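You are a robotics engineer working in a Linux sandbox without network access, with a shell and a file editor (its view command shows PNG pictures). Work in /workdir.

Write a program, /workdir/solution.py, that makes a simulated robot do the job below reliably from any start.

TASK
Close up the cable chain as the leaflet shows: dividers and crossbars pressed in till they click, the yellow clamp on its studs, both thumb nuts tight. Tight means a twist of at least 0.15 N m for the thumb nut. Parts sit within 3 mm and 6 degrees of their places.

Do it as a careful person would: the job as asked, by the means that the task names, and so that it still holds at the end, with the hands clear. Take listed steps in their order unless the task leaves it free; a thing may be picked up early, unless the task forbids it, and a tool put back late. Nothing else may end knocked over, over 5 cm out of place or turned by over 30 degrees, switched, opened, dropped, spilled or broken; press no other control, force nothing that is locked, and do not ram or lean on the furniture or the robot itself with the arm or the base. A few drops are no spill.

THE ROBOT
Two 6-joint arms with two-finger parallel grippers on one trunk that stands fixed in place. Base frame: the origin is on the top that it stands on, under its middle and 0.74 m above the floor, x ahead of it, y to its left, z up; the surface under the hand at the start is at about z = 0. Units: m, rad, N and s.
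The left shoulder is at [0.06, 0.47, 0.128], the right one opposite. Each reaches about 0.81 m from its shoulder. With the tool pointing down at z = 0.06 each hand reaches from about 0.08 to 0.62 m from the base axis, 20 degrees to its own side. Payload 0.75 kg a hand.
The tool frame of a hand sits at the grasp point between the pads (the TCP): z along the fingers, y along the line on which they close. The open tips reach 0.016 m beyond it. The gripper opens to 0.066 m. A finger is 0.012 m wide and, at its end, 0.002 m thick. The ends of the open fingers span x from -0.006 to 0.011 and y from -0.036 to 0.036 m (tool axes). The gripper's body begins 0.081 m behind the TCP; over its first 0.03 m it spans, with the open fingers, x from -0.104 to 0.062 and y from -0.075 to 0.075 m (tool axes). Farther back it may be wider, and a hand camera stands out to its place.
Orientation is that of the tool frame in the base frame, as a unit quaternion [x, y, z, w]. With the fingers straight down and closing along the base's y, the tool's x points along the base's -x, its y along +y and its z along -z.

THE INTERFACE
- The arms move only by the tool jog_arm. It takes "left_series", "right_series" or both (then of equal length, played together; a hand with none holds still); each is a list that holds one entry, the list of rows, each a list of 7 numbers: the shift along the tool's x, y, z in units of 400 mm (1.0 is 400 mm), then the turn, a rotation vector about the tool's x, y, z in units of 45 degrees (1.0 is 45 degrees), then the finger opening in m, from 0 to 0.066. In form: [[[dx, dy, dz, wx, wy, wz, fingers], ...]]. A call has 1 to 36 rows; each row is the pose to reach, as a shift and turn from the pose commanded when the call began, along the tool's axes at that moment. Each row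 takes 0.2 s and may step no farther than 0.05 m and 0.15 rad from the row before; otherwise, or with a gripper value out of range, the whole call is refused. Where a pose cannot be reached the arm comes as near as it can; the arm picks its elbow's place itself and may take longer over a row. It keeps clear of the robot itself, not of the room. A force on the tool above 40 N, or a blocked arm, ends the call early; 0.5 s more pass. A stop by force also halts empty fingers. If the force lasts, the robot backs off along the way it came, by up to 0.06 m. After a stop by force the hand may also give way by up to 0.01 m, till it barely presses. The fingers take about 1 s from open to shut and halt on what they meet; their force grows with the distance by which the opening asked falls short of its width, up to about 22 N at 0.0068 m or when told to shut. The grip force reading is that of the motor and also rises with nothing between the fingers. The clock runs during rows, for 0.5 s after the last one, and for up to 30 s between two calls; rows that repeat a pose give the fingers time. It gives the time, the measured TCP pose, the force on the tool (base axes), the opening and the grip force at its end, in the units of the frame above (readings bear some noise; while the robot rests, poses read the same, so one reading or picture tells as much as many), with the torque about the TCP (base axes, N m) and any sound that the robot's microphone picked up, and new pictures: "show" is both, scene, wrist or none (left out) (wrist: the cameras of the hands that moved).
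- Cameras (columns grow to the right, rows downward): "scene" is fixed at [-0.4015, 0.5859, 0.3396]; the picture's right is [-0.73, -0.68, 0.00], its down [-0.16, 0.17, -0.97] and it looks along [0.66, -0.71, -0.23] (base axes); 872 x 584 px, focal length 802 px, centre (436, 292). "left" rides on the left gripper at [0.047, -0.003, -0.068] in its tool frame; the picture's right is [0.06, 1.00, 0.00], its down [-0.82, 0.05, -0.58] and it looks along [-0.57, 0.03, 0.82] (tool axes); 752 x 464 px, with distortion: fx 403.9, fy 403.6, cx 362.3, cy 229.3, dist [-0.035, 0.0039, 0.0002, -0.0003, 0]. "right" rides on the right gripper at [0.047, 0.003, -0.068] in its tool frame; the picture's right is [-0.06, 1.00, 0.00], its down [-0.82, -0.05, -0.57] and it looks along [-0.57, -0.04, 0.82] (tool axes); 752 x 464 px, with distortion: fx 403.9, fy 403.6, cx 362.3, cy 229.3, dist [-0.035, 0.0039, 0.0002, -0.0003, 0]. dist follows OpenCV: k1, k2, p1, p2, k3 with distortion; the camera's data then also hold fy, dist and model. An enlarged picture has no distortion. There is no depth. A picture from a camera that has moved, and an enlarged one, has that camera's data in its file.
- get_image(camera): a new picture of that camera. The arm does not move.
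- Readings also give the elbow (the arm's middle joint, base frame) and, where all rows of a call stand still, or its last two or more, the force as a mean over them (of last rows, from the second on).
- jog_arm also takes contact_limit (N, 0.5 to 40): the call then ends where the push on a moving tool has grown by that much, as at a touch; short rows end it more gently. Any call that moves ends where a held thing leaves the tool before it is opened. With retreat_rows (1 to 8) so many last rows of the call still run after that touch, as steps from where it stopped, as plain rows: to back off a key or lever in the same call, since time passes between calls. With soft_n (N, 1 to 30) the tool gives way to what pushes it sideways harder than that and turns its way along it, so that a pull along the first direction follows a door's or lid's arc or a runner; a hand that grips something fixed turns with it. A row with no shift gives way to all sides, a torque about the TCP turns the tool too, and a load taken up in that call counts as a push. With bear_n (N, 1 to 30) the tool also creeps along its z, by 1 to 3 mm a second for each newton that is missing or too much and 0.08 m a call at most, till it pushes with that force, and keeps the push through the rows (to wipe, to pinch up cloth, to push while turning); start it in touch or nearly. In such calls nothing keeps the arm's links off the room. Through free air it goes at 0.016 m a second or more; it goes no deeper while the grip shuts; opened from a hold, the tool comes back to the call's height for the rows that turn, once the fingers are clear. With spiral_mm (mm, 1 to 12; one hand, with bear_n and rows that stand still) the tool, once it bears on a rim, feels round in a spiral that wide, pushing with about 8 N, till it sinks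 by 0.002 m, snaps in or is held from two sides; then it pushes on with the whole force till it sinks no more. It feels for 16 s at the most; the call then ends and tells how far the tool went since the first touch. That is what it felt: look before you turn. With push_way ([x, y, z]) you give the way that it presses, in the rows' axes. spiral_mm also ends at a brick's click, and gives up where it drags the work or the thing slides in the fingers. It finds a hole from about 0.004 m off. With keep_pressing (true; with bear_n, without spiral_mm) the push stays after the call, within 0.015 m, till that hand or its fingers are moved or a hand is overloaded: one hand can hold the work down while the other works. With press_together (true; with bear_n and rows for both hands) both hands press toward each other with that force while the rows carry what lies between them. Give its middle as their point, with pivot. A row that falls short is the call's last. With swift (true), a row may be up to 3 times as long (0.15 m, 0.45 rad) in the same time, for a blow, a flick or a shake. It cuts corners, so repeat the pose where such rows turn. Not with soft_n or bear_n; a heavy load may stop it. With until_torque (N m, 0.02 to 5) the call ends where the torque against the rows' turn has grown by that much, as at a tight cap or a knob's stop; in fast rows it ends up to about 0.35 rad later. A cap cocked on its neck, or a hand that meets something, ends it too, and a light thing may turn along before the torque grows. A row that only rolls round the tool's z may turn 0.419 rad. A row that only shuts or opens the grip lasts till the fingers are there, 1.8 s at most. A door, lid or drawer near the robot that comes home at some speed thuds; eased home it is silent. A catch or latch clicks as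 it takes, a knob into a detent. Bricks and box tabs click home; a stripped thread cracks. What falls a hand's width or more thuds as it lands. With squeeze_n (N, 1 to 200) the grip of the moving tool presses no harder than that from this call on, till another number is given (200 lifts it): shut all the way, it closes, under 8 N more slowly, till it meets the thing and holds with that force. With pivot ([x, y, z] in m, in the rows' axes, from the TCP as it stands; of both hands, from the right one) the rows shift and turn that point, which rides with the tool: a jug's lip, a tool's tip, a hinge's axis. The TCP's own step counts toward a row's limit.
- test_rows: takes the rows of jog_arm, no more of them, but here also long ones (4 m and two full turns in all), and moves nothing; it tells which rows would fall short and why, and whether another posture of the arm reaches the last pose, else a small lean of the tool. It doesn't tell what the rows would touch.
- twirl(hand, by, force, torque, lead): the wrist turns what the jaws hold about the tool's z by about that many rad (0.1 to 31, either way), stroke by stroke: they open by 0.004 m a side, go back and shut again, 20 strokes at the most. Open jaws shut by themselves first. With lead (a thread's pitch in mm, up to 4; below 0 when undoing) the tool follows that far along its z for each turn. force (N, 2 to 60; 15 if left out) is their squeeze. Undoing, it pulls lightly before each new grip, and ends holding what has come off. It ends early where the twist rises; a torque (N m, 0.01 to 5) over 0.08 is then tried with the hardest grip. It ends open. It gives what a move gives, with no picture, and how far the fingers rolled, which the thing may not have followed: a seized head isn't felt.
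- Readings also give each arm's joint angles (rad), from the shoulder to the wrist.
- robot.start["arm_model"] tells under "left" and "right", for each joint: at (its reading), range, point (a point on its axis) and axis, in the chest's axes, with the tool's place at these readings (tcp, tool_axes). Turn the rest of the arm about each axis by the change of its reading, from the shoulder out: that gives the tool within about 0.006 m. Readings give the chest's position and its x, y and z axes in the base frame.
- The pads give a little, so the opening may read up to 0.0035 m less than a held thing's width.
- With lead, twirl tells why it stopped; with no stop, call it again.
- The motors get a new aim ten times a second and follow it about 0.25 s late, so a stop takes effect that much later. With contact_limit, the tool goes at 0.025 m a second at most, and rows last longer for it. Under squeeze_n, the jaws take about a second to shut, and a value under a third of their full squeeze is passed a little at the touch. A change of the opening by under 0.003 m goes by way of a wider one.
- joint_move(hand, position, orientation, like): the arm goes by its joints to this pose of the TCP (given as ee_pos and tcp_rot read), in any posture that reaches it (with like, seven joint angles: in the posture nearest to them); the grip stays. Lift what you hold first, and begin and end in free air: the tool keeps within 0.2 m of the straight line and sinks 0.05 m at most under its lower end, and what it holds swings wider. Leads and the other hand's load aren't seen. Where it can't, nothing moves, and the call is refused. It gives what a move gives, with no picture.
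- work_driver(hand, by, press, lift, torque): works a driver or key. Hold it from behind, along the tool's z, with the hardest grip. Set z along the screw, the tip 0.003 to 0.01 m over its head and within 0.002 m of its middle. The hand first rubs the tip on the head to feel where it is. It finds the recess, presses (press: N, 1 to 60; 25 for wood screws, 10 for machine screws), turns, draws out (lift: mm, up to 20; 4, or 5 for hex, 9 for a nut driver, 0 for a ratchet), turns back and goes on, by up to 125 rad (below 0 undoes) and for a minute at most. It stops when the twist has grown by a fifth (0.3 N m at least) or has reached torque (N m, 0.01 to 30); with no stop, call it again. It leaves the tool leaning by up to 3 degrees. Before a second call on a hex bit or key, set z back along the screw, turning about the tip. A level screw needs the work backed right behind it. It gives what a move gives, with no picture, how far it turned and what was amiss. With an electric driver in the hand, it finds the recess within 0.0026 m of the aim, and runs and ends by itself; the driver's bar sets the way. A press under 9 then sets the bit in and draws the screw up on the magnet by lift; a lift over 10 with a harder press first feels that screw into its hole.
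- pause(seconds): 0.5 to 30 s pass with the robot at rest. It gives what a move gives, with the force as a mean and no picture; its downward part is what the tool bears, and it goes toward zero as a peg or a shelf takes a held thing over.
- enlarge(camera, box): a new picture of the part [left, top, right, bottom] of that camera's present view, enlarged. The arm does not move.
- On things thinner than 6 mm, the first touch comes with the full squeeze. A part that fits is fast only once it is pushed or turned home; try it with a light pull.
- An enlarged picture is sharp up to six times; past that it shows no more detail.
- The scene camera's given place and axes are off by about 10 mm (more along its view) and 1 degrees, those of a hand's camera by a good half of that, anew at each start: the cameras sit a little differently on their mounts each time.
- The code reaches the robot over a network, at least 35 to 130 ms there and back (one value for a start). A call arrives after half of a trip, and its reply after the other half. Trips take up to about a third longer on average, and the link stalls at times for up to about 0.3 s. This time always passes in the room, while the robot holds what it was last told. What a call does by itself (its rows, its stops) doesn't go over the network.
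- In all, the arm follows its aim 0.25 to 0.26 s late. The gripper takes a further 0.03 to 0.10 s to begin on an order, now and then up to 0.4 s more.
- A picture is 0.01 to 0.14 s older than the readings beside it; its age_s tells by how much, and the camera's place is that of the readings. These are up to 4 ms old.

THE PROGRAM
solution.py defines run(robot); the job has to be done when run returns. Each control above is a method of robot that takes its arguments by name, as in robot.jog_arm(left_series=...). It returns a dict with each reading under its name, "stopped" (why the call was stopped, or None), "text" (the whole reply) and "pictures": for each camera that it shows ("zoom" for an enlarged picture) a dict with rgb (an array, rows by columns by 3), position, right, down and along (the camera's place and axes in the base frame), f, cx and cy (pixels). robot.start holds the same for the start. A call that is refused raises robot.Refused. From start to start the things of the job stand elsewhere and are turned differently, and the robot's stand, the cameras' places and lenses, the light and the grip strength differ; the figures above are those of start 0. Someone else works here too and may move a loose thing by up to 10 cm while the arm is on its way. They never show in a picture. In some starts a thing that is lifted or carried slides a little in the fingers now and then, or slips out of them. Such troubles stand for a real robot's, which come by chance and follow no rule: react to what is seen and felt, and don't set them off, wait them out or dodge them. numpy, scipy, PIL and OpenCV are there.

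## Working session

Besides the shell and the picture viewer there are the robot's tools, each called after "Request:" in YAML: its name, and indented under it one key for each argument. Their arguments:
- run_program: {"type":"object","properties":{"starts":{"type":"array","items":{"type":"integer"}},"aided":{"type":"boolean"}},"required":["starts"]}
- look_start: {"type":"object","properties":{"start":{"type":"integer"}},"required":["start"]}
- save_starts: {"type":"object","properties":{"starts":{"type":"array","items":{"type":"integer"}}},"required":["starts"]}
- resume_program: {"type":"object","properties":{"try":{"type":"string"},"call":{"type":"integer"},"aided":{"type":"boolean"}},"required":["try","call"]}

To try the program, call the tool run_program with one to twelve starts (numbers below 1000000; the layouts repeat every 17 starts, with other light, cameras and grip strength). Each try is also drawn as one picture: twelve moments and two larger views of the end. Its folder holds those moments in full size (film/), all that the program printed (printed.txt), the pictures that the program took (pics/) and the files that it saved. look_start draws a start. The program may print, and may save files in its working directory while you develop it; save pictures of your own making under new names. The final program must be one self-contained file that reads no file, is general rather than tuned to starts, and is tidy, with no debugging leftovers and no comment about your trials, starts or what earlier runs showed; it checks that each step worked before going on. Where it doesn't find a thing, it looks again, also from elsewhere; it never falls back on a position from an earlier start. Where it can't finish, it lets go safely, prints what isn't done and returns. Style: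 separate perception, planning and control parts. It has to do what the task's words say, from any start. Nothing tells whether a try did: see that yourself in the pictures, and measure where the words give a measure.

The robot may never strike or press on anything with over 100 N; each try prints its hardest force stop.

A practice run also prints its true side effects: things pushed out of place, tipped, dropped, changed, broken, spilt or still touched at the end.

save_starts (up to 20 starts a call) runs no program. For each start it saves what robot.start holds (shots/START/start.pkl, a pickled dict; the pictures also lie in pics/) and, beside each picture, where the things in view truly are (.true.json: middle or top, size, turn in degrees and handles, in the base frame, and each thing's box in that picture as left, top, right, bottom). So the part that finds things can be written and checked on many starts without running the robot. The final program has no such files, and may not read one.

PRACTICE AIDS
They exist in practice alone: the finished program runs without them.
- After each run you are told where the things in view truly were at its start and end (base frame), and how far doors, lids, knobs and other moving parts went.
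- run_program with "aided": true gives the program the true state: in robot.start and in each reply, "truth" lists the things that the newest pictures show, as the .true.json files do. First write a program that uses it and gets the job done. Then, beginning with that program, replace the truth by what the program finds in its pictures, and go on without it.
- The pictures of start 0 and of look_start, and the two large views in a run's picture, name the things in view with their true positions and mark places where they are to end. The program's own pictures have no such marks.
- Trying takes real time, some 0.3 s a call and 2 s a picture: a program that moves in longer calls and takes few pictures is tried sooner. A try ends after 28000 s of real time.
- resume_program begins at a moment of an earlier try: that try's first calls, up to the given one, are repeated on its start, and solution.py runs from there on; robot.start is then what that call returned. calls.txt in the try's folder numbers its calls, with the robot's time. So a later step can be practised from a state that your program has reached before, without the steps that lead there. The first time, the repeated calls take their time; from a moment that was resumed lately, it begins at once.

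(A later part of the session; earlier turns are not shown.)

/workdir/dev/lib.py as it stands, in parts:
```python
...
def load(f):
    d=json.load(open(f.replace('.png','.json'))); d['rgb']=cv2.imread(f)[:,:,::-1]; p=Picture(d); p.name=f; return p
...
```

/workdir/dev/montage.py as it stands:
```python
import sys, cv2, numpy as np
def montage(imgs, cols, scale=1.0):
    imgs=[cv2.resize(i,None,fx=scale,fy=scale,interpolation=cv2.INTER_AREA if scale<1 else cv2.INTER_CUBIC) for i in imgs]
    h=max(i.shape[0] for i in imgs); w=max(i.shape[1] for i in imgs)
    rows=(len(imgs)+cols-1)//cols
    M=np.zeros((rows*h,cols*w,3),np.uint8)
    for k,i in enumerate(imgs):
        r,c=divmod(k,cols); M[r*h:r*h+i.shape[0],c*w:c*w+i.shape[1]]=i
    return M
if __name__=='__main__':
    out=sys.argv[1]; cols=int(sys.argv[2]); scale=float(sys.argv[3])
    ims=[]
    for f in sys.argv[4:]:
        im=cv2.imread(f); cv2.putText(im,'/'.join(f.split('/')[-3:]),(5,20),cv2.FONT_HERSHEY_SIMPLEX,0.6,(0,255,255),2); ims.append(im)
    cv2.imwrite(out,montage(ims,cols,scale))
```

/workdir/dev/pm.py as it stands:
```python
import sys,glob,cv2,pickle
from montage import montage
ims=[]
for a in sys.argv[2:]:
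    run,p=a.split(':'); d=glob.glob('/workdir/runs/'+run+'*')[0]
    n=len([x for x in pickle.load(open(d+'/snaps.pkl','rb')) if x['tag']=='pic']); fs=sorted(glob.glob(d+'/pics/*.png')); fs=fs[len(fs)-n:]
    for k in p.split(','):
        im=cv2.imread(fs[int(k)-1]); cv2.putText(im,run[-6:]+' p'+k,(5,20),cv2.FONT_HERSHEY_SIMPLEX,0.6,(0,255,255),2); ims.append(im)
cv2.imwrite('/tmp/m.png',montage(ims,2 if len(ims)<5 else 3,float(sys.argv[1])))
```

```bash
cd /workdir/dev; cat src/i_arm.py; cat src/c_models.py
```

```text
# ======================================================================================
# Control: moving a soft arm
# ======================================================================================

SHOULDER, WRIST_ROLL = np.eye(6)[[1, 5]]
TRIM_JOINTS = {(0, 4, 5): 1.0, (0, 3, 5): 0.7, (0, 2, 5): 0.3}    # and how finely they move


class Arm:
    """One arm's readings and moves. Its poses are true poses of the hand in the station's frame.

    Friction holds each joint until its command leads it by more than a band around a neutral
    value; at the shoulder both grow with the hand's reach. `bias` is a running correction to the
    neutral values, and `command` an estimate of the last command.
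    """

    NEUTRAL = np.array([0.0, 0.0037, -0.006, 0.0, -0.0006, 0.0])
    BAND = np.array([0.0024, 0.0057, 0.007, 0.002, 0.0033, 0.003])
    NEUTRAL_BY_REACH, BAND_BY_REACH = -0.058 * SHOULDER, 0.029 * SHOULDER
    BIAS_RANGE = np.array([0.01, 0.008, 0.012, 0.02, 0.016, 0.012])
    STIFFNESS = np.array([270.0, 225.0])

    def __init__(self, robot, side, calibration, ear):
        self.robot, self.side, self.calibration, self.ear = robot, side, calibration, ear
        self.kinematics = calibration.kinematics[side]
        self.opening = WIDE_OPEN
        self.bias = np.zeros(6)
        self.stopped = None
        self.read(robot.start)
        self.command = self.joints.copy()

    def read(self, reply):
        """Take over a reply; the joints are blended from the rounded pose and angles in it."""
        self.reply = reply
        angles = np.array(reply[self.side + '_joint angles'])[MOVING_JOINTS]
        tool, jacobian = self.kinematics.forward(angles)
        read = Rotation.from_quat(reply[self.side + '_tcp_rot']).as_rotvec()
        miss = np.r_[reply[self.side + '_ee_pos'] - tool[:3, 3],
                     rotvec_of(pose(rotvec=read) @ inverse(tool))]
        weighted = jacobian.T * [100, 100, 100, 1, 1, 1]
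        self.joints = angles + np.linalg.solve(weighted @ jacobian + np.eye(6), weighted @ miss)
        self.gap = reply[self.side + '_finger_gap']
        self.twist = -np.dot(reply[self.side + '_moment'], tool[:3, 2])
        self.ear.listen(reply)

    def hand_at(self, joints):
        return inverse(self.calibration.station) @ self.calibration.hand(self.side, joints)[0]

    @property
    def hand(self):
        return self.hand_at(self.joints)

    @property
    def fingertips(self):
        return carry(self.hand, FINGERTIP)

    @property
    def shoulder(self):
        return carry(inverse(self.calibration.station), self.kinematics.points[1])

    @property
    def lag(self):
        return self.command - self.joints

    def posture(self, hand):
        """The joint readings at which the hand has this pose, or None if it is out of reach."""
        hand = self.calibration.station @ hand
        joints = self.calibration.joints(self.side, hand, self.kinematics.posture(hand))
        distance, angle = apart(self.calibration.hand(self.side, joints)[0], hand)
        limits = self.kinematics.limits
        inside = np.all((joints > limits[:, 0] + 0.08) & (joints < limits[:, 1] - 0.08))
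        return joints if inside and joints[4] > 0.2 and distance < MM and angle < 0.5 else None

    def posture_near(self, hand, joints):
        """The joint readings next to the given ones that bring the hand closest to this pose."""
        return self.calibration.joints(self.side, self.calibration.station @ hand, joints)

    def levers(self, joints):
        """How far the hand sinks with each joint's turn."""
        return -self.kinematics.forward(joints)[1][2]

    def lead_for(self, way=0.0, share=1.0, joints=None):
        """The lead that moves each joint the given way, or that rests it where that is zero."""
        reach = self.levers(self.joints if joints is None else joints)[1]
        return (self.NEUTRAL + self.NEUTRAL_BY_REACH * reach + self.bias
                + share * np.sign(way) * (self.BAND + self.BAND_BY_REACH * reach))

    def _learn_bias(self, change):
        self.bias = np.clip(self.bias + change, -self.BIAS_RANGE, self.BIAS_RANGE)

    def _rows(self, commands):
        """The commands with more put in between wherever a step is too long for one row."""
        rows, before = [], self.command
        for command in commands:
            distance, angle = apart(*(self.kinematics.forward(c)[0] for c in (before, command)))
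            only_rolls = np.abs(command - before)[:5].max() < 1e-9
            count = 1 + int(max(distance / 0.049, angle / (23.5 if only_rolls else 8.4)))
            rows += list(np.linspace(before, command, count + 1)[1:])
            before = command
        return rows

    def _series(self, commands):
        """Joint commands as the rows that the robot takes."""
        back = inverse(self.kinematics.forward(self.command)[0])
        twists = [twist_of(back @ self.kinematics.forward(c)[0]) for c in commands]
        return {self.side + '_series': [[
            [*(t[:3] / 0.4).tolist(), *(t[3:] / (np.pi / 4)).tolist(), float(self.opening)]
            for t in twists]]}

    def meets_itself(self, hand):
        """Whether the robot, to keep clear of itself, would refuse a pose or one next to it."""
        joints = self.posture(hand)
        if joints is None or joints[2] < 2.3:
            return False
        inward = unit((self.shoulder - hand[:3, 3]) * (1, 1, 0))
        joints = self.posture_near(shift(*(9 * inward - (0, 0, 4)) * MM) @ hand, joints)
        verdict = self.robot.test_rows(**self._series(np.linspace(self.command, joints, 4)[1:]))
        return bool(re.search('no clear posture|row 3: the arm would meet', verdict['text']))

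    def _call(self, control, **arguments):
        try:
            self.read(control(**arguments))
        except self.robot.Refused as refusal:
            raise Mishap(f'{self.side} arm refused a move: {refusal}') from refusal

    def anchor(self):
        """Rest the arm where it is by an absolute command, so that the command is known exactly."""
        self.command = self.joints + self.lead_for()
        tool = self.kinematics.forward(self.command)[0]
        self._call(self.robot.joint_move, hand=self.side, position=tool[:3, 3].tolist(),
                   orientation=Rotation.from_matrix(tool[:3, :3]).as_quat().tolist(),
                   like=np.insert(self.joints, 2, 0.0).tolist())

    def play(self, commands, **options):
        """Run through joint commands, one a row. Tells whether they ran to their end."""
        commands = self._rows(commands)
        for first in range(0, len(commands), 36):
            part = commands[first:first + 36]
            self._call(self.robot.jog_arm, **self._series(part), **options)
            self.command, self.stopped = part[-1], self.reply['stopped']
            if self.stopped or 'out of reach' in self.reply['text']:
                self.anchor()
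                break
        return not self.stopped

    def must_play(self, commands):
        if not self.play(commands):
            raise Mishap(f'{self.side} arm {self.stopped}')

    def line(self, start, end, step):
        """Postures that lead the tool in a straight line, starting and ending gently."""
        a, b = self.kinematics.forward(start)[0], self.kinematics.forward(end)[0]
        length = np.linalg.norm(b[:3, 3] - a[:3, 3])
        sweep = np.abs(end - start)
        rolling = max(sweep[3], abs(end[5] - start[5] - (end[0] - start[0])), sweep[5] - sweep[0])
        count = int(np.ceil(1.25 * max(length / step, apart(a, b)[1] / 7.5, rolling / 0.14, 0.1)))
        postures = []
        for share in np.arange(1, count + 1) / count:
            share = 0.5 * share + 0.5 * share * share * (3 - 2 * share)
            joints = start + share * (end - start)
            target = self.kinematics.forward(joints)[0]
            target[:3, 3] = a[:3, 3] + share * (b[:3, 3] - a[:3, 3])
            postures.append(self.kinematics.solve(target, joints))
        return postures

    def move(self, *hands, step=0.045):
        """Go through free air in straight lines, leading each joint as its friction asks."""
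        path, before = [self.joints], self.hand
        for hand in hands:
            distance, angle = apart(before, hand)
            close = distance < 0.03 and angle < 10
            goal = self.posture_near(hand, path[-1]) if close else self.posture(hand)
            if goal is None:
                raise Mishap(f'{self.side} arm cannot reach its goal')
            path += self.line(path[-1], goal, step)
            before = hand
        commands, way, held = [], np.zeros(6), self.joints
        for joints in path[1:]:
            moves = np.abs(joints - held) > 0.001
            way, held = np.where(moves, joints - held, way), np.where(moves, joints, held)
            commands.append(joints + self.lead_for(way, joints=joints))
        self.must_play(commands + commands[-1:])
        if apart(self.hand, hands[-1])[0] > 0.025:
            raise Mishap(f'{self.side} arm is held up')
        steady = (path[-1] - path[-4:][0]) * np.sign(way) > 0.01
        self._learn_bias(0.35 * (self.lag - self.lead_for(way)) * steady)

    def grip(self, opening):
        self.opening = opening
        self.must_play([self.command])

    def relax(self, bearing=0.0):
        """Stop pushing, wherever the hand is. With `bearing` near 1 it is about to sink."""
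        self.must_play([self.joints + self.lead_for(SHOULDER, bearing)])

    def unwind(self):
        """Turn back any joint that stands near the end of its range."""
        limits = self.kinematics.limits
        self.must_play([np.clip(self.command, limits[:, 0] + 0.15, limits[:, 1] - 0.15)])

    def landing(self, held, goal, radius):
        """How far from a goal a held frame would land if the shoulder alone lowered it.

        The third number is the turn about the vertical as an arc of the given radius. Also gives
        how the three change with each joint.
        """
        hand, goal = self.calibration.station @ self.hand, self.calibration.station @ goal
        jacobian = self.kinematics.forward(self.joints)[1]
        rates = jacobian[:3] + np.cross(jacobian[3:].T, hand[:3, :3] @ held[:3, 3]).T
        fall = np.c_[np.eye(2), -rates[:2, 1] / rates[2, 1]]
        miss = np.r_[fall @ (hand @ held - goal)[:3, 3], rotvec_of(hand @ held @ inverse(goal))[2]]
        scale = np.array([1, 1, radius])
        return miss * scale, np.vstack([fall @ rates, jacobian[5]]) * scale[:, None]

    def aim(self, held, goal, radius, tolerance=0.5 * MM, tries=10):
        """Trim the three joints best fit for it until the held frame would land on the goal.

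        The robot overlooks tiny changes of its command, so each trim comes with a nudge to the
        shoulder that stays within that joint's friction.
        """
        bias = self.bias
        for trim in range(tries):
            miss, rates = self.landing(held, goal, radius)
            if np.abs(miss).max() < tolerance * (1 + 0.06 * trim):
                return
            chosen = max(TRIM_JOINTS,
                         key=lambda three: TRIM_JOINTS[three] * abs(np.linalg.det(rates[:, three])))
            way = np.zeros(6)
            way[list(chosen)] = -np.linalg.solve(rates[:, chosen], miss)
            way *= np.abs(way) * np.linalg.norm(rates, axis=0) > 0.7 * tolerance
            command = self.joints + 0.9 * way + self.lead_for(way, 0.7)
            self.must_play([command - 0.008 * SHOULDER, command])
            self._learn_bias(0.25 * (self.lag - self.lead_for(way, 0.7)) * (way != 0))
        self.bias = bias

    def sink(self, depth, force=0.0):
        """Lower the hand by the shoulder alone, and press with a force where it is held up."""
        levers = self.levers(self.joints)
        way = SHOULDER * max(depth, 0.3 * MM) / levers[1]
        start = self.joints + self.lead_for(way)
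        way[1:3] += force * levers[1:3] / self.STIFFNESS
        self.must_play([start + way / 2, start + way])
        overshoot = max(0.0, self.lead_for(way)[1] - self.lag[1])
        self._learn_bias(-0.5 * overshoot * SHOULDER)

    def slide(self, way, force):
        """Shift the hand some way while it presses down with a force."""
        goal = self.posture_near(way @ self.hand, self.joints)
        lead = self.lead_for(goal - self.joints)
        lead[1:3] += force * self.levers(self.joints)[1:3] / self.STIFFNESS
        self.must_play(np.linspace(self.joints, goal, 11) + lead)

    def roll(self, angle, pace=0.4, **options):
        """Turn the hand about its own axis, `pace` rad a row. Tells whether it got there."""
        count = max(1, int(np.ceil(abs(angle) / pace)))
        end = self.command + WRIST_ROLL * angle
        return self.play(np.linspace(self.command, end, count + 1)[1:], **options)
# The station is the chain with its hoses and end plate, and the rack in front of it. Its frame
# lies on the table under the middle of the chain, x across the chain and y along it. Sizes: mm.
PITCH = 60
OPEN_LINKS = (-150, -90, -30, 30, 90)
CLOSED_LINK = 150
SLOTS = [(x, y) for y in (90, -30, -150) for x in (17, -17)]
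RACK_X = -150
RACK_TOP = 11
RACK_PLACES = (110, 66, 22, -22, -66, -110)
STUDS = [(-58, -215), (58, -215)]
WALL_TOP = 54


def link_solids(y):
    solids = [box('floor', (-50, 50), around(y, 30), (2, 8))]
    for s in (-1, 1):
        side = [(-19.5, 0), (19.5, 0), (29.8, 14.4), (29.8, 39.6), (25.2, 46), (-25.2, 46),
                (-29.8, 39.6), (-29.8, 14.4)]
        solids.append(prism('plate', np.add(side, (y, 0)), 0, s * 50, s * 57))
        for t in (-1, 1):
            tooth = np.array([(7.5, 46), (25.2, 46), (19.5, 54), (8.5, 54), (7.5, 53)]) * (t, 1)
            solids.append(prism('plate', tooth + (y, 0), 0, s * 50, s * 57))
        solids.append(rod('plate', (y - PITCH / 2, 25), 21, 0, s * 57, s * 58.8))
        solids.append(rod('pin', (y - PITCH / 2, 25), 6, 0, s * 58.8, s * 60, 12))
    return solids


def station_model():
    solids = [solid for y in (CLOSED_LINK, *OPEN_LINKS) for solid in link_solids(y)]
    solids += [box('hole', around(x, 5.1), around(y, 15), (7, 8.01)) for x, y in SLOTS]
    solids += [box('stud', around(RACK_X, 15), around(y, 5.1), (RACK_TOP - 1, RACK_TOP + 0.01))
               for y in RACK_PLACES]
    for colour, x in (('blue', -34), ('green', 0), ('red', 34)):
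        solids.append(rod(colour, (x, 16), 8, 1, -250, 200))
        for y, s in ((200, 1), (-250, -1)):
            solids.append(rod('brass', (x, 16), 8.8, 1, y, y + s * 12))
            solids.append(rod('brass', (x, 16), 6.3, 1, y + s * 12, y + s * 24))
    for s, stud in zip((-1, 1), STUDS):
        solids += [rod('stud', stud, 3, 2, 15.6, 47.6, 12),
                   box('steel', (s * 57, s * 74.5), around(CLOSED_LINK, 29), (0, 4.4)),
                   box('steel', (s * 50.3, s * 56.5), (-200, -181), (3, 39.7)),
                   box('grey', (s * 49, s * 57), around(CLOSED_LINK, 14.2), (46, 53.6))]
    return Model(solids + [
        box('grey', (-49, 49), around(CLOSED_LINK, 21.8), (46.4, 53.6)),
        box('yellow', (-72, 72), around(-215, 24), (3, 15.6)),
        box('steel', (-75, 75), (-262, -181), (0, 3)),
        box('rack', around(RACK_X, 34), (-125, 125), (3, RACK_TOP)),
        box('rack', around(RACK_X, 34), (-139, 139), (0, 3)),
        box('shade', (-50, 50), (-181, 165), (-1, 0.05))])


def fingers_model(gap):
    """Both fingers in the hand's frame at an opening in m."""
    half, solids = gap / 2 / MM, []
    for s in (-1, 1):
        tip = [(-2.55, 0, 16), (7.55, 0, 16), (7.55, 1.5, 16), (-2.55, 1.5, 16)]
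        root = [(-22.9, 5.66, -40), (18.3, 5.66, -40), (18.3, 27.1, -40), (-22.9, 27.1, -40)]
        solids.append(Solid('finger', *(np.add(ring, (0, half, 0)) * (1, s, 1)
                                        for ring in (tip, root))))
        solids.append(box('unknown', (-30, 22), (s * (half + 5), s * (half + 60)), (-47, -37)))
    return Model(solids)


STATION = station_model()
FINGERTIP = np.array([2.5, 0, 16]) * MM

# Each loose part has its frame in its middle, with z up when it is fitted.
DIVIDER = Model([
    prism('orange', [(-13, -15), (13, -15), (13, 19), (10, 22), (-10, 22), (-13, 19)], 1, -2, 2),
    box('orange', (-7, 7), (-2, 2), (-22, -15))])
CROSSBAR = Model([box('grey', (-10.9, 10.9), (-49, 49), (-3.7, 3.7)),
                  box('grey', (-7.1, 7.1), (49, 57), (-3.8, 3.8)),
                  box('grey', (-7.1, 7.1), (-57, -49), (-3.8, 3.8))])
CLAMP = Model([box('yellow', (-12, 12), (-72, 72), (0, 9))]
              + [box('yellow', (-12, 12), y, (-9, 0))
                 for y in ((-72, -42.4), (-25.6, -8.4), (8.4, 25.6), (42.4, 72))]
              + [rod('bore', (0, y), 3.55, 2, 8, 9.01, 16) for y in (-58, 58)])
NUT = Model([rod('nut', (0, 0), 12.05, 2, -3, 8, 12), rod('brass', (0, 0), 9.1, 2, -8, -3, 12),
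             rod('hole', (0, 0), 3.3, 2, 7, 8.01, 12)])

# The leaflet is a folded card with its frame in the middle of its front foot.
LEAFLET = Model([prism('unknown', [(0, 0), (193, 0), (128, 265)], 1, -210, 210)])

# The fixed parts of the robot, in the base frame.
ROBOT = Model([rod('unknown', (0, 0), 47, 2, 0, 45, 12), rod('unknown', (0, 0), 36, 2, 0, 100, 12),
               prism('unknown', [(-20, 90), (20, 90), (-130, 500), (-170, 500)], 1, -20, 20)]
              + [rod('unknown', (60, y), radius, 2, 0, top, 12) for y in (-470, 470)
                 for radius, top in ((108, 15), (56, 170))])

SIDES = ('left', 'right')
MOVING_JOINTS = [0, 1, 3, 4, 5, 6]
DOWN = np.diag([-1.0, 1.0, -1.0, 1.0])
WIDE_OPEN = 0.066


class Kinematics:
    """An arm's chain of joints as the robot describes it."""

    def __init__(self, description, chest):
        self.rest, self.limits, points, axes = (np.array(description[key])[MOVING_JOINTS]
                                                for key in ('at', 'range', 'point', 'axis'))
        self.points, self.axes = points + chest, unit(axes)
        self.skews = np.cross(np.eye(3), self.axes[:, None])
        tool = Rotation.from_matrix(np.array(description['tool_axes']).T)
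        self.tool = pose(np.add(description['tcp'], chest), tool.as_rotvec())

    def forward(self, joints):
        """The tool's pose and its Jacobian in the base frame."""
        t, step, points, axes = np.eye(4), np.eye(4), np.zeros((6, 3)), np.zeros((6, 3))
        for k, (angle, skew) in enumerate(zip(joints - self.rest, self.skews)):
            points[k], axes[k] = carry(t, self.points[k]), t[:3, :3] @ self.axes[k]
            step[:3, :3] = np.eye(3) + np.sin(angle) * skew + (1 - np.cos(angle)) * skew @ skew
            step[:3, 3] = self.points[k] - step[:3, :3] @ self.points[k]
            t = t @ step
        t = t @ self.tool
        return t, np.vstack([np.cross(axes, t[:3, 3] - points).T, axes.T])

    def solve(self, target, joints):
        """The joint angles next to the given ones that come closest to the target."""
        joints = joints.copy()
        for _ in range(25):
            reached, jacobian = self.forward(joints)
            miss = np.r_[target[:3, 3] - reached[:3, 3], rotvec_of(target @ inverse(reached))]
            if np.abs(miss).max() < 1e-5:
                break
            step = np.linalg.solve(jacobian.T @ jacobian + 1e-6 * np.eye(6), jacobian.T @ miss)
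            joints += step / max(1.0, np.abs(step).max() / 0.5)
        return joints

    def posture(self, target):
        """The joint angles for a pose, with the elbow up and the wrist bent its usual way."""
        way = target[:3, 3] - self.points[0]
        rest_way = self.tool[:3, 3] - self.points[0]
        swing = wrap(np.arctan2(way[1], way[0]) - np.arctan2(rest_way[1], rest_way[0]), 2 * np.pi)
        joints = np.array([self.rest[0] + swing * self.axes[0, 2], 0.4, 1.2, 0.0, 1.5, 0.0])
        roll = rotvec_of(inverse(self.forward(joints)[0]) @ target)[2]
        joints[5] = roll * np.sign(self.axes[5] @ self.tool[:3, 2])
        joints = self.solve(target, joints)
        if joints[4] < 0:
            joints[3:] = joints[3] + np.pi, -joints[4], joints[5] + np.pi
        return wrap(joints, 2 * np.pi)
```

```bash
cd /workdir/dev; cat res.py; echo ------; cat x2.py; echo ------; cat spy.py; echo -----; cat ev2.sh tc.sh; ls /workdir /workdir/runs 2>/dev/null | tail -30
```

```text
def resume(robot,run,call):
    import glob
    snaps=[s for s in pickle.load(open(glob.glob('/workdir/runs/'+run+'*')[0]+'/snaps.pkl','rb')) if s['call']<=call]
    st=pickle.load(open('/workdir/shots/0/start.pkl','rb'))
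    now=robot.start
    robot.start={**st,**{k:v for k,v in now.items() if k!='pictures'}}
    job=Job(robot); restore(job,snaps[-1])
    for a in job.arms:
        a.read({**now,'heard':None}); a.opening=0.0 if now[a.side+'_finger_force']>5 else max(a.gap,0.0); a.anchor()
    return job
def true_of(robot,job,side,name):
    r=robot.get_image(camera=side)
    return [(carry(inverse(job.calibration.station),np.array(t['centre']))*1000,t['yaw'],t['tilt']) for t in r.get('truth',[]) if name in t['name']]
------
def go(robot):
    t=robot.start['time_s']; run,call=('049_start217',310) if t>440 else ('049_start220',266)
    job=resume(robot,run,call)
    for seat in job.open_seats[CROSSBARS]: print(job.persist(job.fit_part,CROSSBARS,seat))
------
import pickle, time, traceback
np.set_printoptions(precision=1,suppress=True,linewidth=220)
def tw(t): v=twist_of(t); return np.r_[v[:3]*1000,np.degrees(v[3:])]
def extra(r):
    return ' | '.join(l for l in r['text'].split('\n') if not l.startswith(('left_','right_','stopped','chest','time_s','left joints','right joints')))
TRACE=open('trace.txt','w'); SPY=None; LIMIT=1400
def say(*a):
    print('[%d %.0fs p%d]'%(len(SPY.log),SPY.last['time_s'],SPY.pics),*a,file=TRACE,flush=True)
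class Spy:
    def __init__(s,r):
        global SPY; SPY=s; s._r=r; s.start=r.start; s.Refused=r.Refused; s.log=[]; s.last=r.start; s.pics=0
    def __getattr__(s,name):
        def call(**kw):
            if s.last['time_s']>LIMIT: raise TimeoutError
            r=getattr(s._r,name)(**kw); s.last=r if 'time_s' in r else s.last; s.pics+=len(r.get('pictures',{}))
            s.log.append((name,kw,{**{k:v for k,v in r.items() if k!='pictures'},'shown':list(r.get('pictures',{}))}))
            if name not in('get_image','test_rows') and (r['stopped'] or 'heard' in r['text'] or 'reach' in r['text']): say('   !',(r['stopped'] or '')[:90],extra(r)[:160] if not r['stopped'] else r.get('heard'))
            return r
        return call
    def save(s): pickle.dump(s.log,open('log.pkl','wb'))
def hook(cls,name,after=None,before=None):
    f=getattr(cls,name)
    def g(self,*a,**k):
        if before: before(self,*a,**k)
        r=f(self,*a,**k)
        if after: after(self,r,*a,**k)
        return r
    setattr(cls,name,g)
KINDS=list(SEATS); SNAPS=[]; JOB=None
def state(job):
    c=job.calibration; b=job.bench; P=lambda L:[(KINDS.index(p.kind),p.placed,p.failed_holds) for p in L]
    return dict(cal=(c.state.copy(),c.doubt.copy(),c.first_guess,dict(c.last_joints)),loose=P(b.loose),fitted=P(b.fitted),leaflet=b.leaflet,
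        arms=[dict(opening=a.opening,bias=a.bias.copy(),command=a.command,joints=a.joints,gap=a.gap) for a in job.arms],
        workers=[(w.eye.mount,w.load and KINDS.index(w.load.kind),w.grip) for w in job.workers.values()],busy=job.busy and job.arms.index(job.busy.arm),
        sounds=list(job.ear.sounds),call=len(SPY.log),pic=SPY.pics)
def restore(job,st):
    c=job.calibration; b=job.bench; c.state,c.doubt,c.first_guess,c.last_joints=pickle.loads(pickle.dumps(st['cal']))
    def P(L):
        out=[]
        for k,pl,f in L: out.append(Part(KINDS[k],pl)); out[-1].failed_holds=list(f)
        return out
    b.loose,b.fitted,b.leaflet=P(st['loose']),P(st['fitted']),st['leaflet']
    job.ear.sounds[:]=st.get('sounds',['snap']*sum(p.kind in CLICKING for p in b.fitted))
    for a,d in zip(job.arms,st['arms']): a.__dict__.update(pickle.loads(pickle.dumps(d)))
    for w,(m,l,g) in zip(job.workers.values(),st['workers']): w.eye.mount,w.grip=m,g; w.load=None if l is None else Part(KINDS[l],np.eye(4))
    job.busy=None if st['busy'] is None else job.workers[job.arms[st['busy']]]
    for k,seats in job.open_seats.items(): seats[:]=[s for s in seats if not any(p.kind is k and np.allclose(p.placed[:3,3],s[:3,3],atol=.004) for p in b.fitted)]
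def keep(job): global JOB; JOB=job
hook(Job,'__init__',lambda j,r,*a: keep(j))
hook(Eye,'shoot',lambda e,r: SNAPS.append(dict(state(JOB),side=e.arm.side,tag='pic')))
def _fit_part(j,kind,seat): SNAPS.append(dict(state(j),tag='part')); say('=====',kind.name,seat[:3,3]*1000)
hook(Job,'fit_part',before=_fit_part)
hook(Job,'survey',lambda j,r: say('survey',tw(j.calibration.station),[j.bench.missing(k) for k in KINDS],'leaflet',None if j.bench.leaflet is None else tw(j.bench.leaflet),*['\n    %s %s'%(p.kind.name,tw(p.placed)) for p in j.bench.loose if p.kind is not DIVIDERS]))
def _learn(b,view,fit):
    if fit.count: say('    sight %.2f %d'%(fit.support,fit.count),tw(inverse(fit.placed)@view.hand)[:3]-tw(view.hand)[:3])
hook(Bench,'_learn',before=_learn)
QUIET=[]
hook(Bench,'discover',lambda b,r,views,kind,**k: [JOB.busy and say('    found',p.kind.name,tw(p.placed),'tilt %.0f'%tilt(p.placed)) for p in b.loose[QUIET.pop():]],lambda b,*a,**k: QUIET.append(len(b.loose)))
hook(Bench,'fit',lambda b,r,view,part,*a,**k: b.calibration.last_joints and JOB.busy and not QUIET and say('    fit',part.kind.name,*(('%.2f %d'%(r.support,r.count),'at',r.placed[:3,3]*1000,'change',tw(inverse(part.placed)@r.placed)) if r else ('NONE at',part.placed[:3,3]*1000))))
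hook(Worker,'approach',before=lambda w,p: say(' approach',w.arm.side,'cost %.1f margin %.0f final %s'%(p.cost,p.margin*1000,p.final),'part',p.part.placed[:3,3]*1000,'hold',carry(inverse(p.grip),FINGERTIP)*1000,'yaw %.0f>%.0f lean %.0f'%(heading(p.grasp@DOWN),heading(p.goal@inverse(p.grip)@DOWN),np.degrees(np.arcsin((p.goal@inverse(p.grip))[2,0]))) if p.goal is not None else 'OVERTURNED'))
hook(Worker,'pick',lambda w,r,p: say(' picked gap %.1f'%(w.arm.gap*1000),tw(w.grip@inverse(p.grip))))
GOAL=None
def _ins(w,goal): global GOAL; GOAL=goal
hook(Worker,'insert',before=_ins); hook(Worker,'lay_down',before=_ins)
def _rel(a):
    w=JOB.workers[a]
    return ('load',np.r_[(a.hand@w.grip-GOAL)[:3,3]*1000,np.degrees(rotvec_of(a.hand@w.grip@inverse(GOAL)))]) if w.load and GOAL is not None else ('tips',a.fingertips*1000)
N0=0
def _aim0(a,*x,**k): global N0; N0=len(SPY.log)
hook(Arm,'aim',lambda a,r,held,goal,radius,**k: say('    aim %d calls'%(len(SPY.log)-N0),a.landing(held,goal,radius)[0]*1000),_aim0)
hook(Arm,'sink',lambda a,r,depth,force=0: say('    sink %.1f %dN'%(depth*1000,force),*_rel(a),'F',np.array(a.reply[a.side+'_wrist_force'])))
hook(Arm,'roll',lambda a,r,angle,**k: angle>0 and say('    roll',r,'j %.2f twist %.2f gap %.1f'%(a.joints[5],a.twist,a.gap*1000),carry(a.hand,(0,0,.016))*1000))
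hook(Worker,'tighten',lambda w,r: say('  tighten',r,'twist %.2f'%w.arm.twist))
for _n in ('release','lay_down','press_on','inspect','screw'): hook(Worker,_n,before=lambda w,*a,_n=_n: say(' ',_n))
hook(Job,'recover',before=lambda j: say(' RECOVER')); hook(Job,'search',before=lambda j,k,n: say(' SEARCH',k.name,j.bench.last_lost.get(k,BEHIND_CHAIN)*1000))
_mi=Mishap.__init__
def _mishap(s,*a): _mi(s,*a); say(' MISHAP',*a)
Mishap.__init__=_mishap
_attempt=attempt
def attempt(step,*a):
    r=_attempt(step,*a)
    if isinstance(r,ValueError): say('ValueError',''.join(traceback.format_exception(r)))
    return r
_run=run
def run(robot):
    robot=Spy(robot); t=time.process_time()
    try: (globals().get('go') or _run)(robot)
    except Exception as e: say(traceback.format_exc()); print('CRASH',repr(e))
    finally:
        robot.save(); pickle.dump(SNAPS,open('snaps.pkl','wb')); print('calls',len(robot.log),'pics',robot.pics,'cpu %.0f'%(time.process_time()-t))
hook(Arm,'move',lambda a,r,*h,**k: say('    move',a.side[0],'off',(a.hand-h[-1])[:3,3]*1000,'bias',(a.bias*1000).round()))
hook(Arm,'meets_itself',lambda a,r,h: r and say('    self-collision',h[:3,3]*1000))
hook(Worker,'take_over',lambda w,r,g,b,grip: say(' TOOK OVER gap %.1f %.1f'%(w.arm.gap*1000,g.arm.gap*1000),tw(inverse(g.arm.hand@b)@w.arm.hand),w.arm.joints,g.arm.joints))
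hook(Planner,'way_out',lambda p,r,part: r.any() and say('    way out',r*1000))
-----
grep -h "=====\|DROPPED\|TRUTH\|MISHAP\|found\|SEARCH\|TOOK\|OVERTURNED\|heard\|Error\|left the tool\|force\|reach" /workdir/runs/$1*/trace.txt | tr -s ' ' | sed 's/array//g; s/\[ /[/g' | cut -c1-${2:-130}
#!/bin/bash
awk -F'[][ ]' -v a=$2 -v b=$3 '$2>=a && $2<=b' /workdir/runs/$1/trace.txt | grep -v "${4:-sight}" | tr -s ' ' | cut -c1-150
041_start204
042_start204
043_start204
044_start209
044_start210
045_start211
045_start212
045_start213
046_start214
046_start215
046_start216
046_start221
047_start221
048_start221
049_start217
049_start218
049_start219
049_start220
049_start222
049_start223
049_start224
049_start225
050_start225
051_start225
052_start16
053_start225
054_start225
055_start217
056_start220
057_start218
```

```bash
cd /workdir/dev; ls /workdir/runs/047_start221 /workdir/runs/048_start221; cat /workdir/runs/047_start221/trace.txt | grep -v "sight\|move" | tr -s ' ' | cut -c1-200 | head -50; echo; cat /workdir/runs/048_start221/trace.txt | grep -v "sight\|move"| tr -s ' ' | cut -c1-200 | head -50; grep -n "=====\|MISHAP" /workdir/runs/046_start221/trace.txt | tail -12
```

```text
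/workdir/runs/047_start221:
calls.txt
film
film.png
log.pkl
pics
printed.txt
snaps.pkl
solution.py
trace.txt

/workdir/runs/048_start221:
calls.txt
film
film.png
log.pkl
pics
printed.txt
snaps.pkl
solution.py
trace.txt

[3 715s p0] roll True j -1.21 twist -0.04 gap 41.6 [ -59. -216.1 43.5]
[15 723s p6] roll True j -1.90 twist 0.16 gap 22.4 [ -56.8 -216.1 43.7]
[49 738s p23] roll True j -0.83 twist 0.21 gap 20.8 [ -58.5 -223.3 43.7]
[51 739s p24] roll True j -0.32 twist 0.21 gap 14.7 [ -64.6 -226.3 43.7]
[53 740s p25] roll True j 0.22 twist 0.11 gap 5.4 [ -71.7 -223.1 43.8]
[55 742s p26] ! stopped in row 4 (right hand): the held thing left the tool; the commanded pose is now the None
[56 742s p26] roll False j 0.61 twist 0.01 gap 0.0 [ -75.1 -219. 43.7]
[58 744s p27] roll True j 1.43 twist -0.02 gap 0.0 [ -75.2 -217.6 43.8]
[64 756s p29] ! the jaws are shut, and hold nothing None
415:[354 501s p70] ===== clamp [   0. -215.   25.]
430:[368 541s p72]  MISHAP right arm stopped in row 4 (right hand): the held thing left the tool; the commanded pose is now the measured one
433:[372 545s p72] ===== clamp [   0. -215.   25.]
457:[394 568s p77] ===== thumb nut [ -58. -215.   42.]
602:[492 730s p85] ===== thumb nut [  58. -215.   42.]
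616:[506 775s p87]  MISHAP right arm stopped in row 4 (right hand): the held thing left the tool; the commanded pose is now the measured one
619:[510 779s p87] ===== thumb nut [  58. -215.   42.]
719:[523 825s p90]  MISHAP missed the thumb nut
722:[527 829s p90] ===== thumb nut [  58. -215.   42.]
736:[542 875s p92]  MISHAP right arm stopped in row 4 (right hand): the held thing left the tool; the commanded pose is now the measured one
739:[546 879s p92] ===== thumb nut [  58. -215.   42.]
827:[548 883s p93]  MISHAP a thumb nut is held fast
```

```bash
cd /workdir; ls shots/0 shots/0/pics; python3 - <<'E'
import json
t=json.load(open('/workdir/shots/0/pics/000_scene.true.json'))
for x in (t if isinstance(t,list) else t.get('things',t)): print(json.dumps(x)[:260])
E
```

```text
shots/0:
pics
start.pkl

shots/0/pics:
000_left.json
000_left.png
000_left.true.json
000_right.json
000_right.png
000_right.true.json
000_scene.json
000_scene.png
000_scene.true.json
{"name": "hose clamp", "centre": [0.254, -0.441, 0.009], "size": [0.024, 0.144, 0.018], "yaw": -126.0, "tilt": 0, "foot_top_z": [0.0, 0.018], "box": [592, 304, 617, 329]}
{"name": "hose divider", "centre": [0.205, 0.085, 0.026], "size": [0.026, 0.004, 0.044], "yaw": 0.0, "tilt": 0, "foot_top_z": [0.004, 0.048], "box": [342, 377, 361, 416]}
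{"name": "hose divider", "centre": [0.205, 0.041, 0.026], "size": [0.026, 0.004, 0.044], "yaw": 0.0, "tilt": 0, "foot_top_z": [0.004, 0.048], "box": [373, 367, 392, 404]}
{"name": "hose divider", "centre": [0.205, -0.003, 0.026], "size": [0.026, 0.004, 0.044], "yaw": 0.0, "tilt": 0, "foot_top_z": [0.004, 0.048], "box": [402, 357, 421, 394]}
{"name": "hose divider", "centre": [0.205, -0.047, 0.026], "size": [0.026, 0.004, 0.044], "yaw": 0.0, "tilt": 0, "foot_top_z": [0.004, 0.048], "box": [429, 349, 447, 384]}
{"name": "hose divider", "centre": [0.205, -0.091, 0.026], "size": [0.026, 0.004, 0.044], "yaw": 0.0, "tilt": 0, "foot_top_z": [0.004, 0.048], "box": [455, 340, 473, 374]}
{"name": "hose divider", "centre": [0.205, -0.135, 0.026], "size": [0.026, 0.004, 0.044], "yaw": 0.0, "tilt": 0, "foot_top_z": [0.004, 0.048], "box": [479, 333, 496, 365]}
{"name": "crossbar", "centre": [0.136, 0.229, 0.004], "size": [0.022, 0.114, 0.008], "yaw": 34.0, "tilt": 0, "foot_top_z": [0.0, 0.008], "box": [243, 453, 307, 522]}
{"name": "crossbar", "centre": [0.216, 0.307, 0.012], "size": [0.022, 0.114, 0.008], "yaw": 2.0, "tilt": 0, "foot_top_z": [0.008, 0.016], "box": [83, 451, 211, 506]}
{"name": "crossbar", "centre": [0.26, 0.23, 0.009], "size": [0.022, 0.114, 0.008], "yaw": -2.0, "tilt": 5, "foot_top_z": [0.0, 0.018], "box": [144, 424, 258, 459]}
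{"name": "crossbar", "centre": [0.352, 0.308, 0.012], "size": [0.022, 0.114, 0.008], "yaw": -1.0, "tilt": 0, "foot_top_z": [0.008, 0.016], "box": [30, 414, 143, 446]}
{"name": "crossbar", "centre": [0.43, 0.242, 0.009], "size": [0.022, 0.114, 0.008], "yaw": 2.0, "tilt": 6, "foot_top_z": [0.0, 0.019], "box": [79, 387, 166, 412]}
{"name": "thumb nut", "centre": [0.453, -0.04, 0.008], "size": [0.024, 0.024, 0.016], "yaw": 101.0, "tilt": 0, "foot_top_z": [0.0, 0.016]}
{"name": "thumb nut", "centre": [0.411, -0.265, 0.009], "size": [0.024, 0.024, 0.016], "yaw": -167.0, "tilt": 0, "foot_top_z": [0.001, 0.017], "box": [433, 308, 446, 312]}
{"name": "cable chain leaflet", "centre": [0.596, -0.009, 0.133], "size": [0.42, 0.193, 0.265], "yaw": -87.0, "tilt": 0, "foot_top_z": [0.0, 0.265], "box": [60, 142, 375, 384]}
```

```bash
cd /workdir/dev; ./tc.sh 046_start221 492 548 "sight\|NONE" | head -70; sed -n 498,512p /workdir/runs/046_start221/calls.txt | cut -c1-220; python3 pm.py 1.0 046_start221:85,86,87,88
```

```text
[492 730s p85] fit thumb nut 0.90 127 at [ -58.1 -214.9 41.7] change [-0.1 0.1 -0.3 -0. -0. -5.7]
[492 730s p85] ===== thumb nut [ 58. -215. 42.]
[492 730s p85] approach right cost 10.2 margin 1 final True part [ 56. -240. 7.] yaw 130>105 lean -30
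[493 762s p85] move r off [-0.7 -1.1 -0.8] bias [-0. -1. 1. 1. 2. -2.]
[494 762s p86] fit thumb nut 0.84 85 at [ 56. -240.3 8.6] change [-0.1 -0.3 1.7 0.1 0.2 3.2]
[495 764s p86] move r off [ 0.9 -1.7 -0.9] bias [ 0. -1. 1. 3. 2. -2.]
[496 764s p87] fit thumb nut 0.80 135 at [ 55.8 -240.4 8.6] change [-0.2 0. -0. -0.2 -0. -0.5]
[497 766s p87] move r off [ 0.5 -1.1 -1. ] bias [ 0. -1. 2. 3. 2. -2.]
[500 769s p87] aim 3 calls [-0.2 0. 0.1]
[501 770s p87] sink 10.9 2N tips [ 56.5 -242.5 13.6] F [-2.6 -2.5 9.4]
[502 771s p87] sink 2.9 0N tips [ 56.7 -242.4 13.4] F [-2.4 -2.1 7. ]
[505 774s p87] ! stopped in row 4 (right hand): the held thing left the tool; the commanded pose is now the None
[506 775s p87] MISHAP right arm stopped in row 4 (right hand): the held thing left the tool; the commanded pose is now the measured one
[506 775s p87] RECOVER
[510 779s p87] move r off [-2.5 -0.6 -1.3] bias [ 1. 0. -2. 3. 3. -1.]
[510 779s p87] ===== thumb nut [ 58. -215. 42.]
[510 779s p87] SEARCH thumb nut [ 56.5 -242.5 30.9]
[511 783s p87] move r off [0.4 0.9 2.2] bias [2. 0. 1. 0. 1. 0.]
[512 783s p88] fit thumb nut 0.61 41 at [ 56.1 -240.1 7. ] change [ 1.1 -0.1 -1. -0.1 0. 6.6]
[512 783s p88] approach right cost 9.3 margin 1 final True part [ 56.1 -240.1 7. ] yaw 127>105 lean -20
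[513 816s p88] move r off [-0.1 -1.2 -0.5] bias [2. 1. 1. 2. 1. 0.]
[514 816s p89] fit thumb nut 0.88 87 at [ 55.9 -240.1 8.5] change [-0.2 0. 1.5 0.4 -0.1 6.4]
[515 818s p89] move r off [ 0.9 -1.2 -0.3] bias [ 3. -0. 3. 3. -2. 0.]
[516 818s p90] fit thumb nut 0.79 138 at [ 56. -240.3 9. ] change [-0. -0.2 0.5 -0.4 0.2 0.1]
[517 820s p90] move r off [-0.7 -0.3 -0.2] bias [3. 1. 3. 3. 0. 0.]
[519 822s p90] aim 2 calls [-0.3 -0.4 -0. ]
[520 822s p90] sink 11.0 2N tips [ 57.4 -244.3 16.2] F [ 1.7 -2.3 10.5]
[521 824s p90] sink 5.1 0N tips [ 57.4 -244.3 15.8] F [-5.9 -4. 7.7]
[523 825s p90] MISHAP missed the thumb nut
[523 825s p90] RECOVER
[527 829s p90] move r off [-1. 0.1 -2.2] bias [ 3. 0. 1. 2. -0. -0.]
[527 829s p90] ===== thumb nut [ 58. -215. 42.]
[527 829s p90] approach right cost 9.6 margin 1 final True part [ 56. -240.3 9. ] yaw 133>105 lean -30
[528 861s p90] move r off [-0.9 1. -0.3] bias [ 1. 0. 1. 3. -0. -0.]
[529 861s p91] fit thumb nut 0.85 86 at [ 56. -240.3 8.7] change [ 0. -0. -0.3 0.3 0.1 1.3]
[530 863s p91] move r off [ 0.5 0.7 -1.8] bias [ 1. -2. 2. 2. 1. -0.]
[531 863s p92] fit thumb nut 0.83 148 at [ 56. -240.2 8.7] change [-0. 0.1 0. 0. -0.3 -1.7]
[532 864s p92] move r off [-0. 1.3 0.3] bias [ 1. -2. 2. 2. 1. -0.]
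[536 868s p92] aim 4 calls [0.1 0.1 0. ]
[537 870s p92] sink 16.7 2N tips [ 56.3 -242. 11.9] F [0. 1. 4.2]
[538 870s p92] sink 5.1 0N tips [ 56.4 -241.8 10.3] F [1.7 1.3 4. ]
[541 874s p92] ! stopped in row 4 (right hand): the held thing left the tool; the commanded pose is now the None
[542 875s p92] MISHAP right arm stopped in row 4 (right hand): the held thing left the tool; the commanded pose is now the measured one
[542 875s p92] RECOVER
[546 879s p92] move r off [-2.2 -0.5 -1.7] bias [-0. -1. -1. 1. 4. -1.]
[546 879s p92] ===== thumb nut [ 58. -215. 42.]
[546 879s p92] SEARCH thumb nut [ 57. -241.7 31. ]
[547 883s p92] move r off [ 0.5 -0.3 3. ] bias [ 1. 1. 0. 0. 3. -1.]
[548 883s p93] fit thumb nut 0.62 42 at [ 56. -240. 7.3] change [ 1. -0. -0.7 0. 0. 10.1]
[548 883s p93] fit thumb nut 0.50 34 at [ 57.6 -239.7 13.7] change [-0.3 1.7 -5.1 14.8 -3.7 2.2]
[548 883s p93] MISHAP a thumb nut is held fast
498 767.1 s jog_arm
499 768.0 s jog_arm
500 769.0 s jog_arm
501 770.0 s jog_arm
502 771.0 s jog_arm
503 771.7 s jog_arm
504 772.7 s jog_arm
505 774.1 s jog_arm
506 774.9 s joint_move
507 775.6 s joint_move
508 776.6 s jog_arm
509 777.4 s jog_arm
510 778.8 s jog_arm
511 783.0 s jog_arm
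512 783.0 s get_image
```

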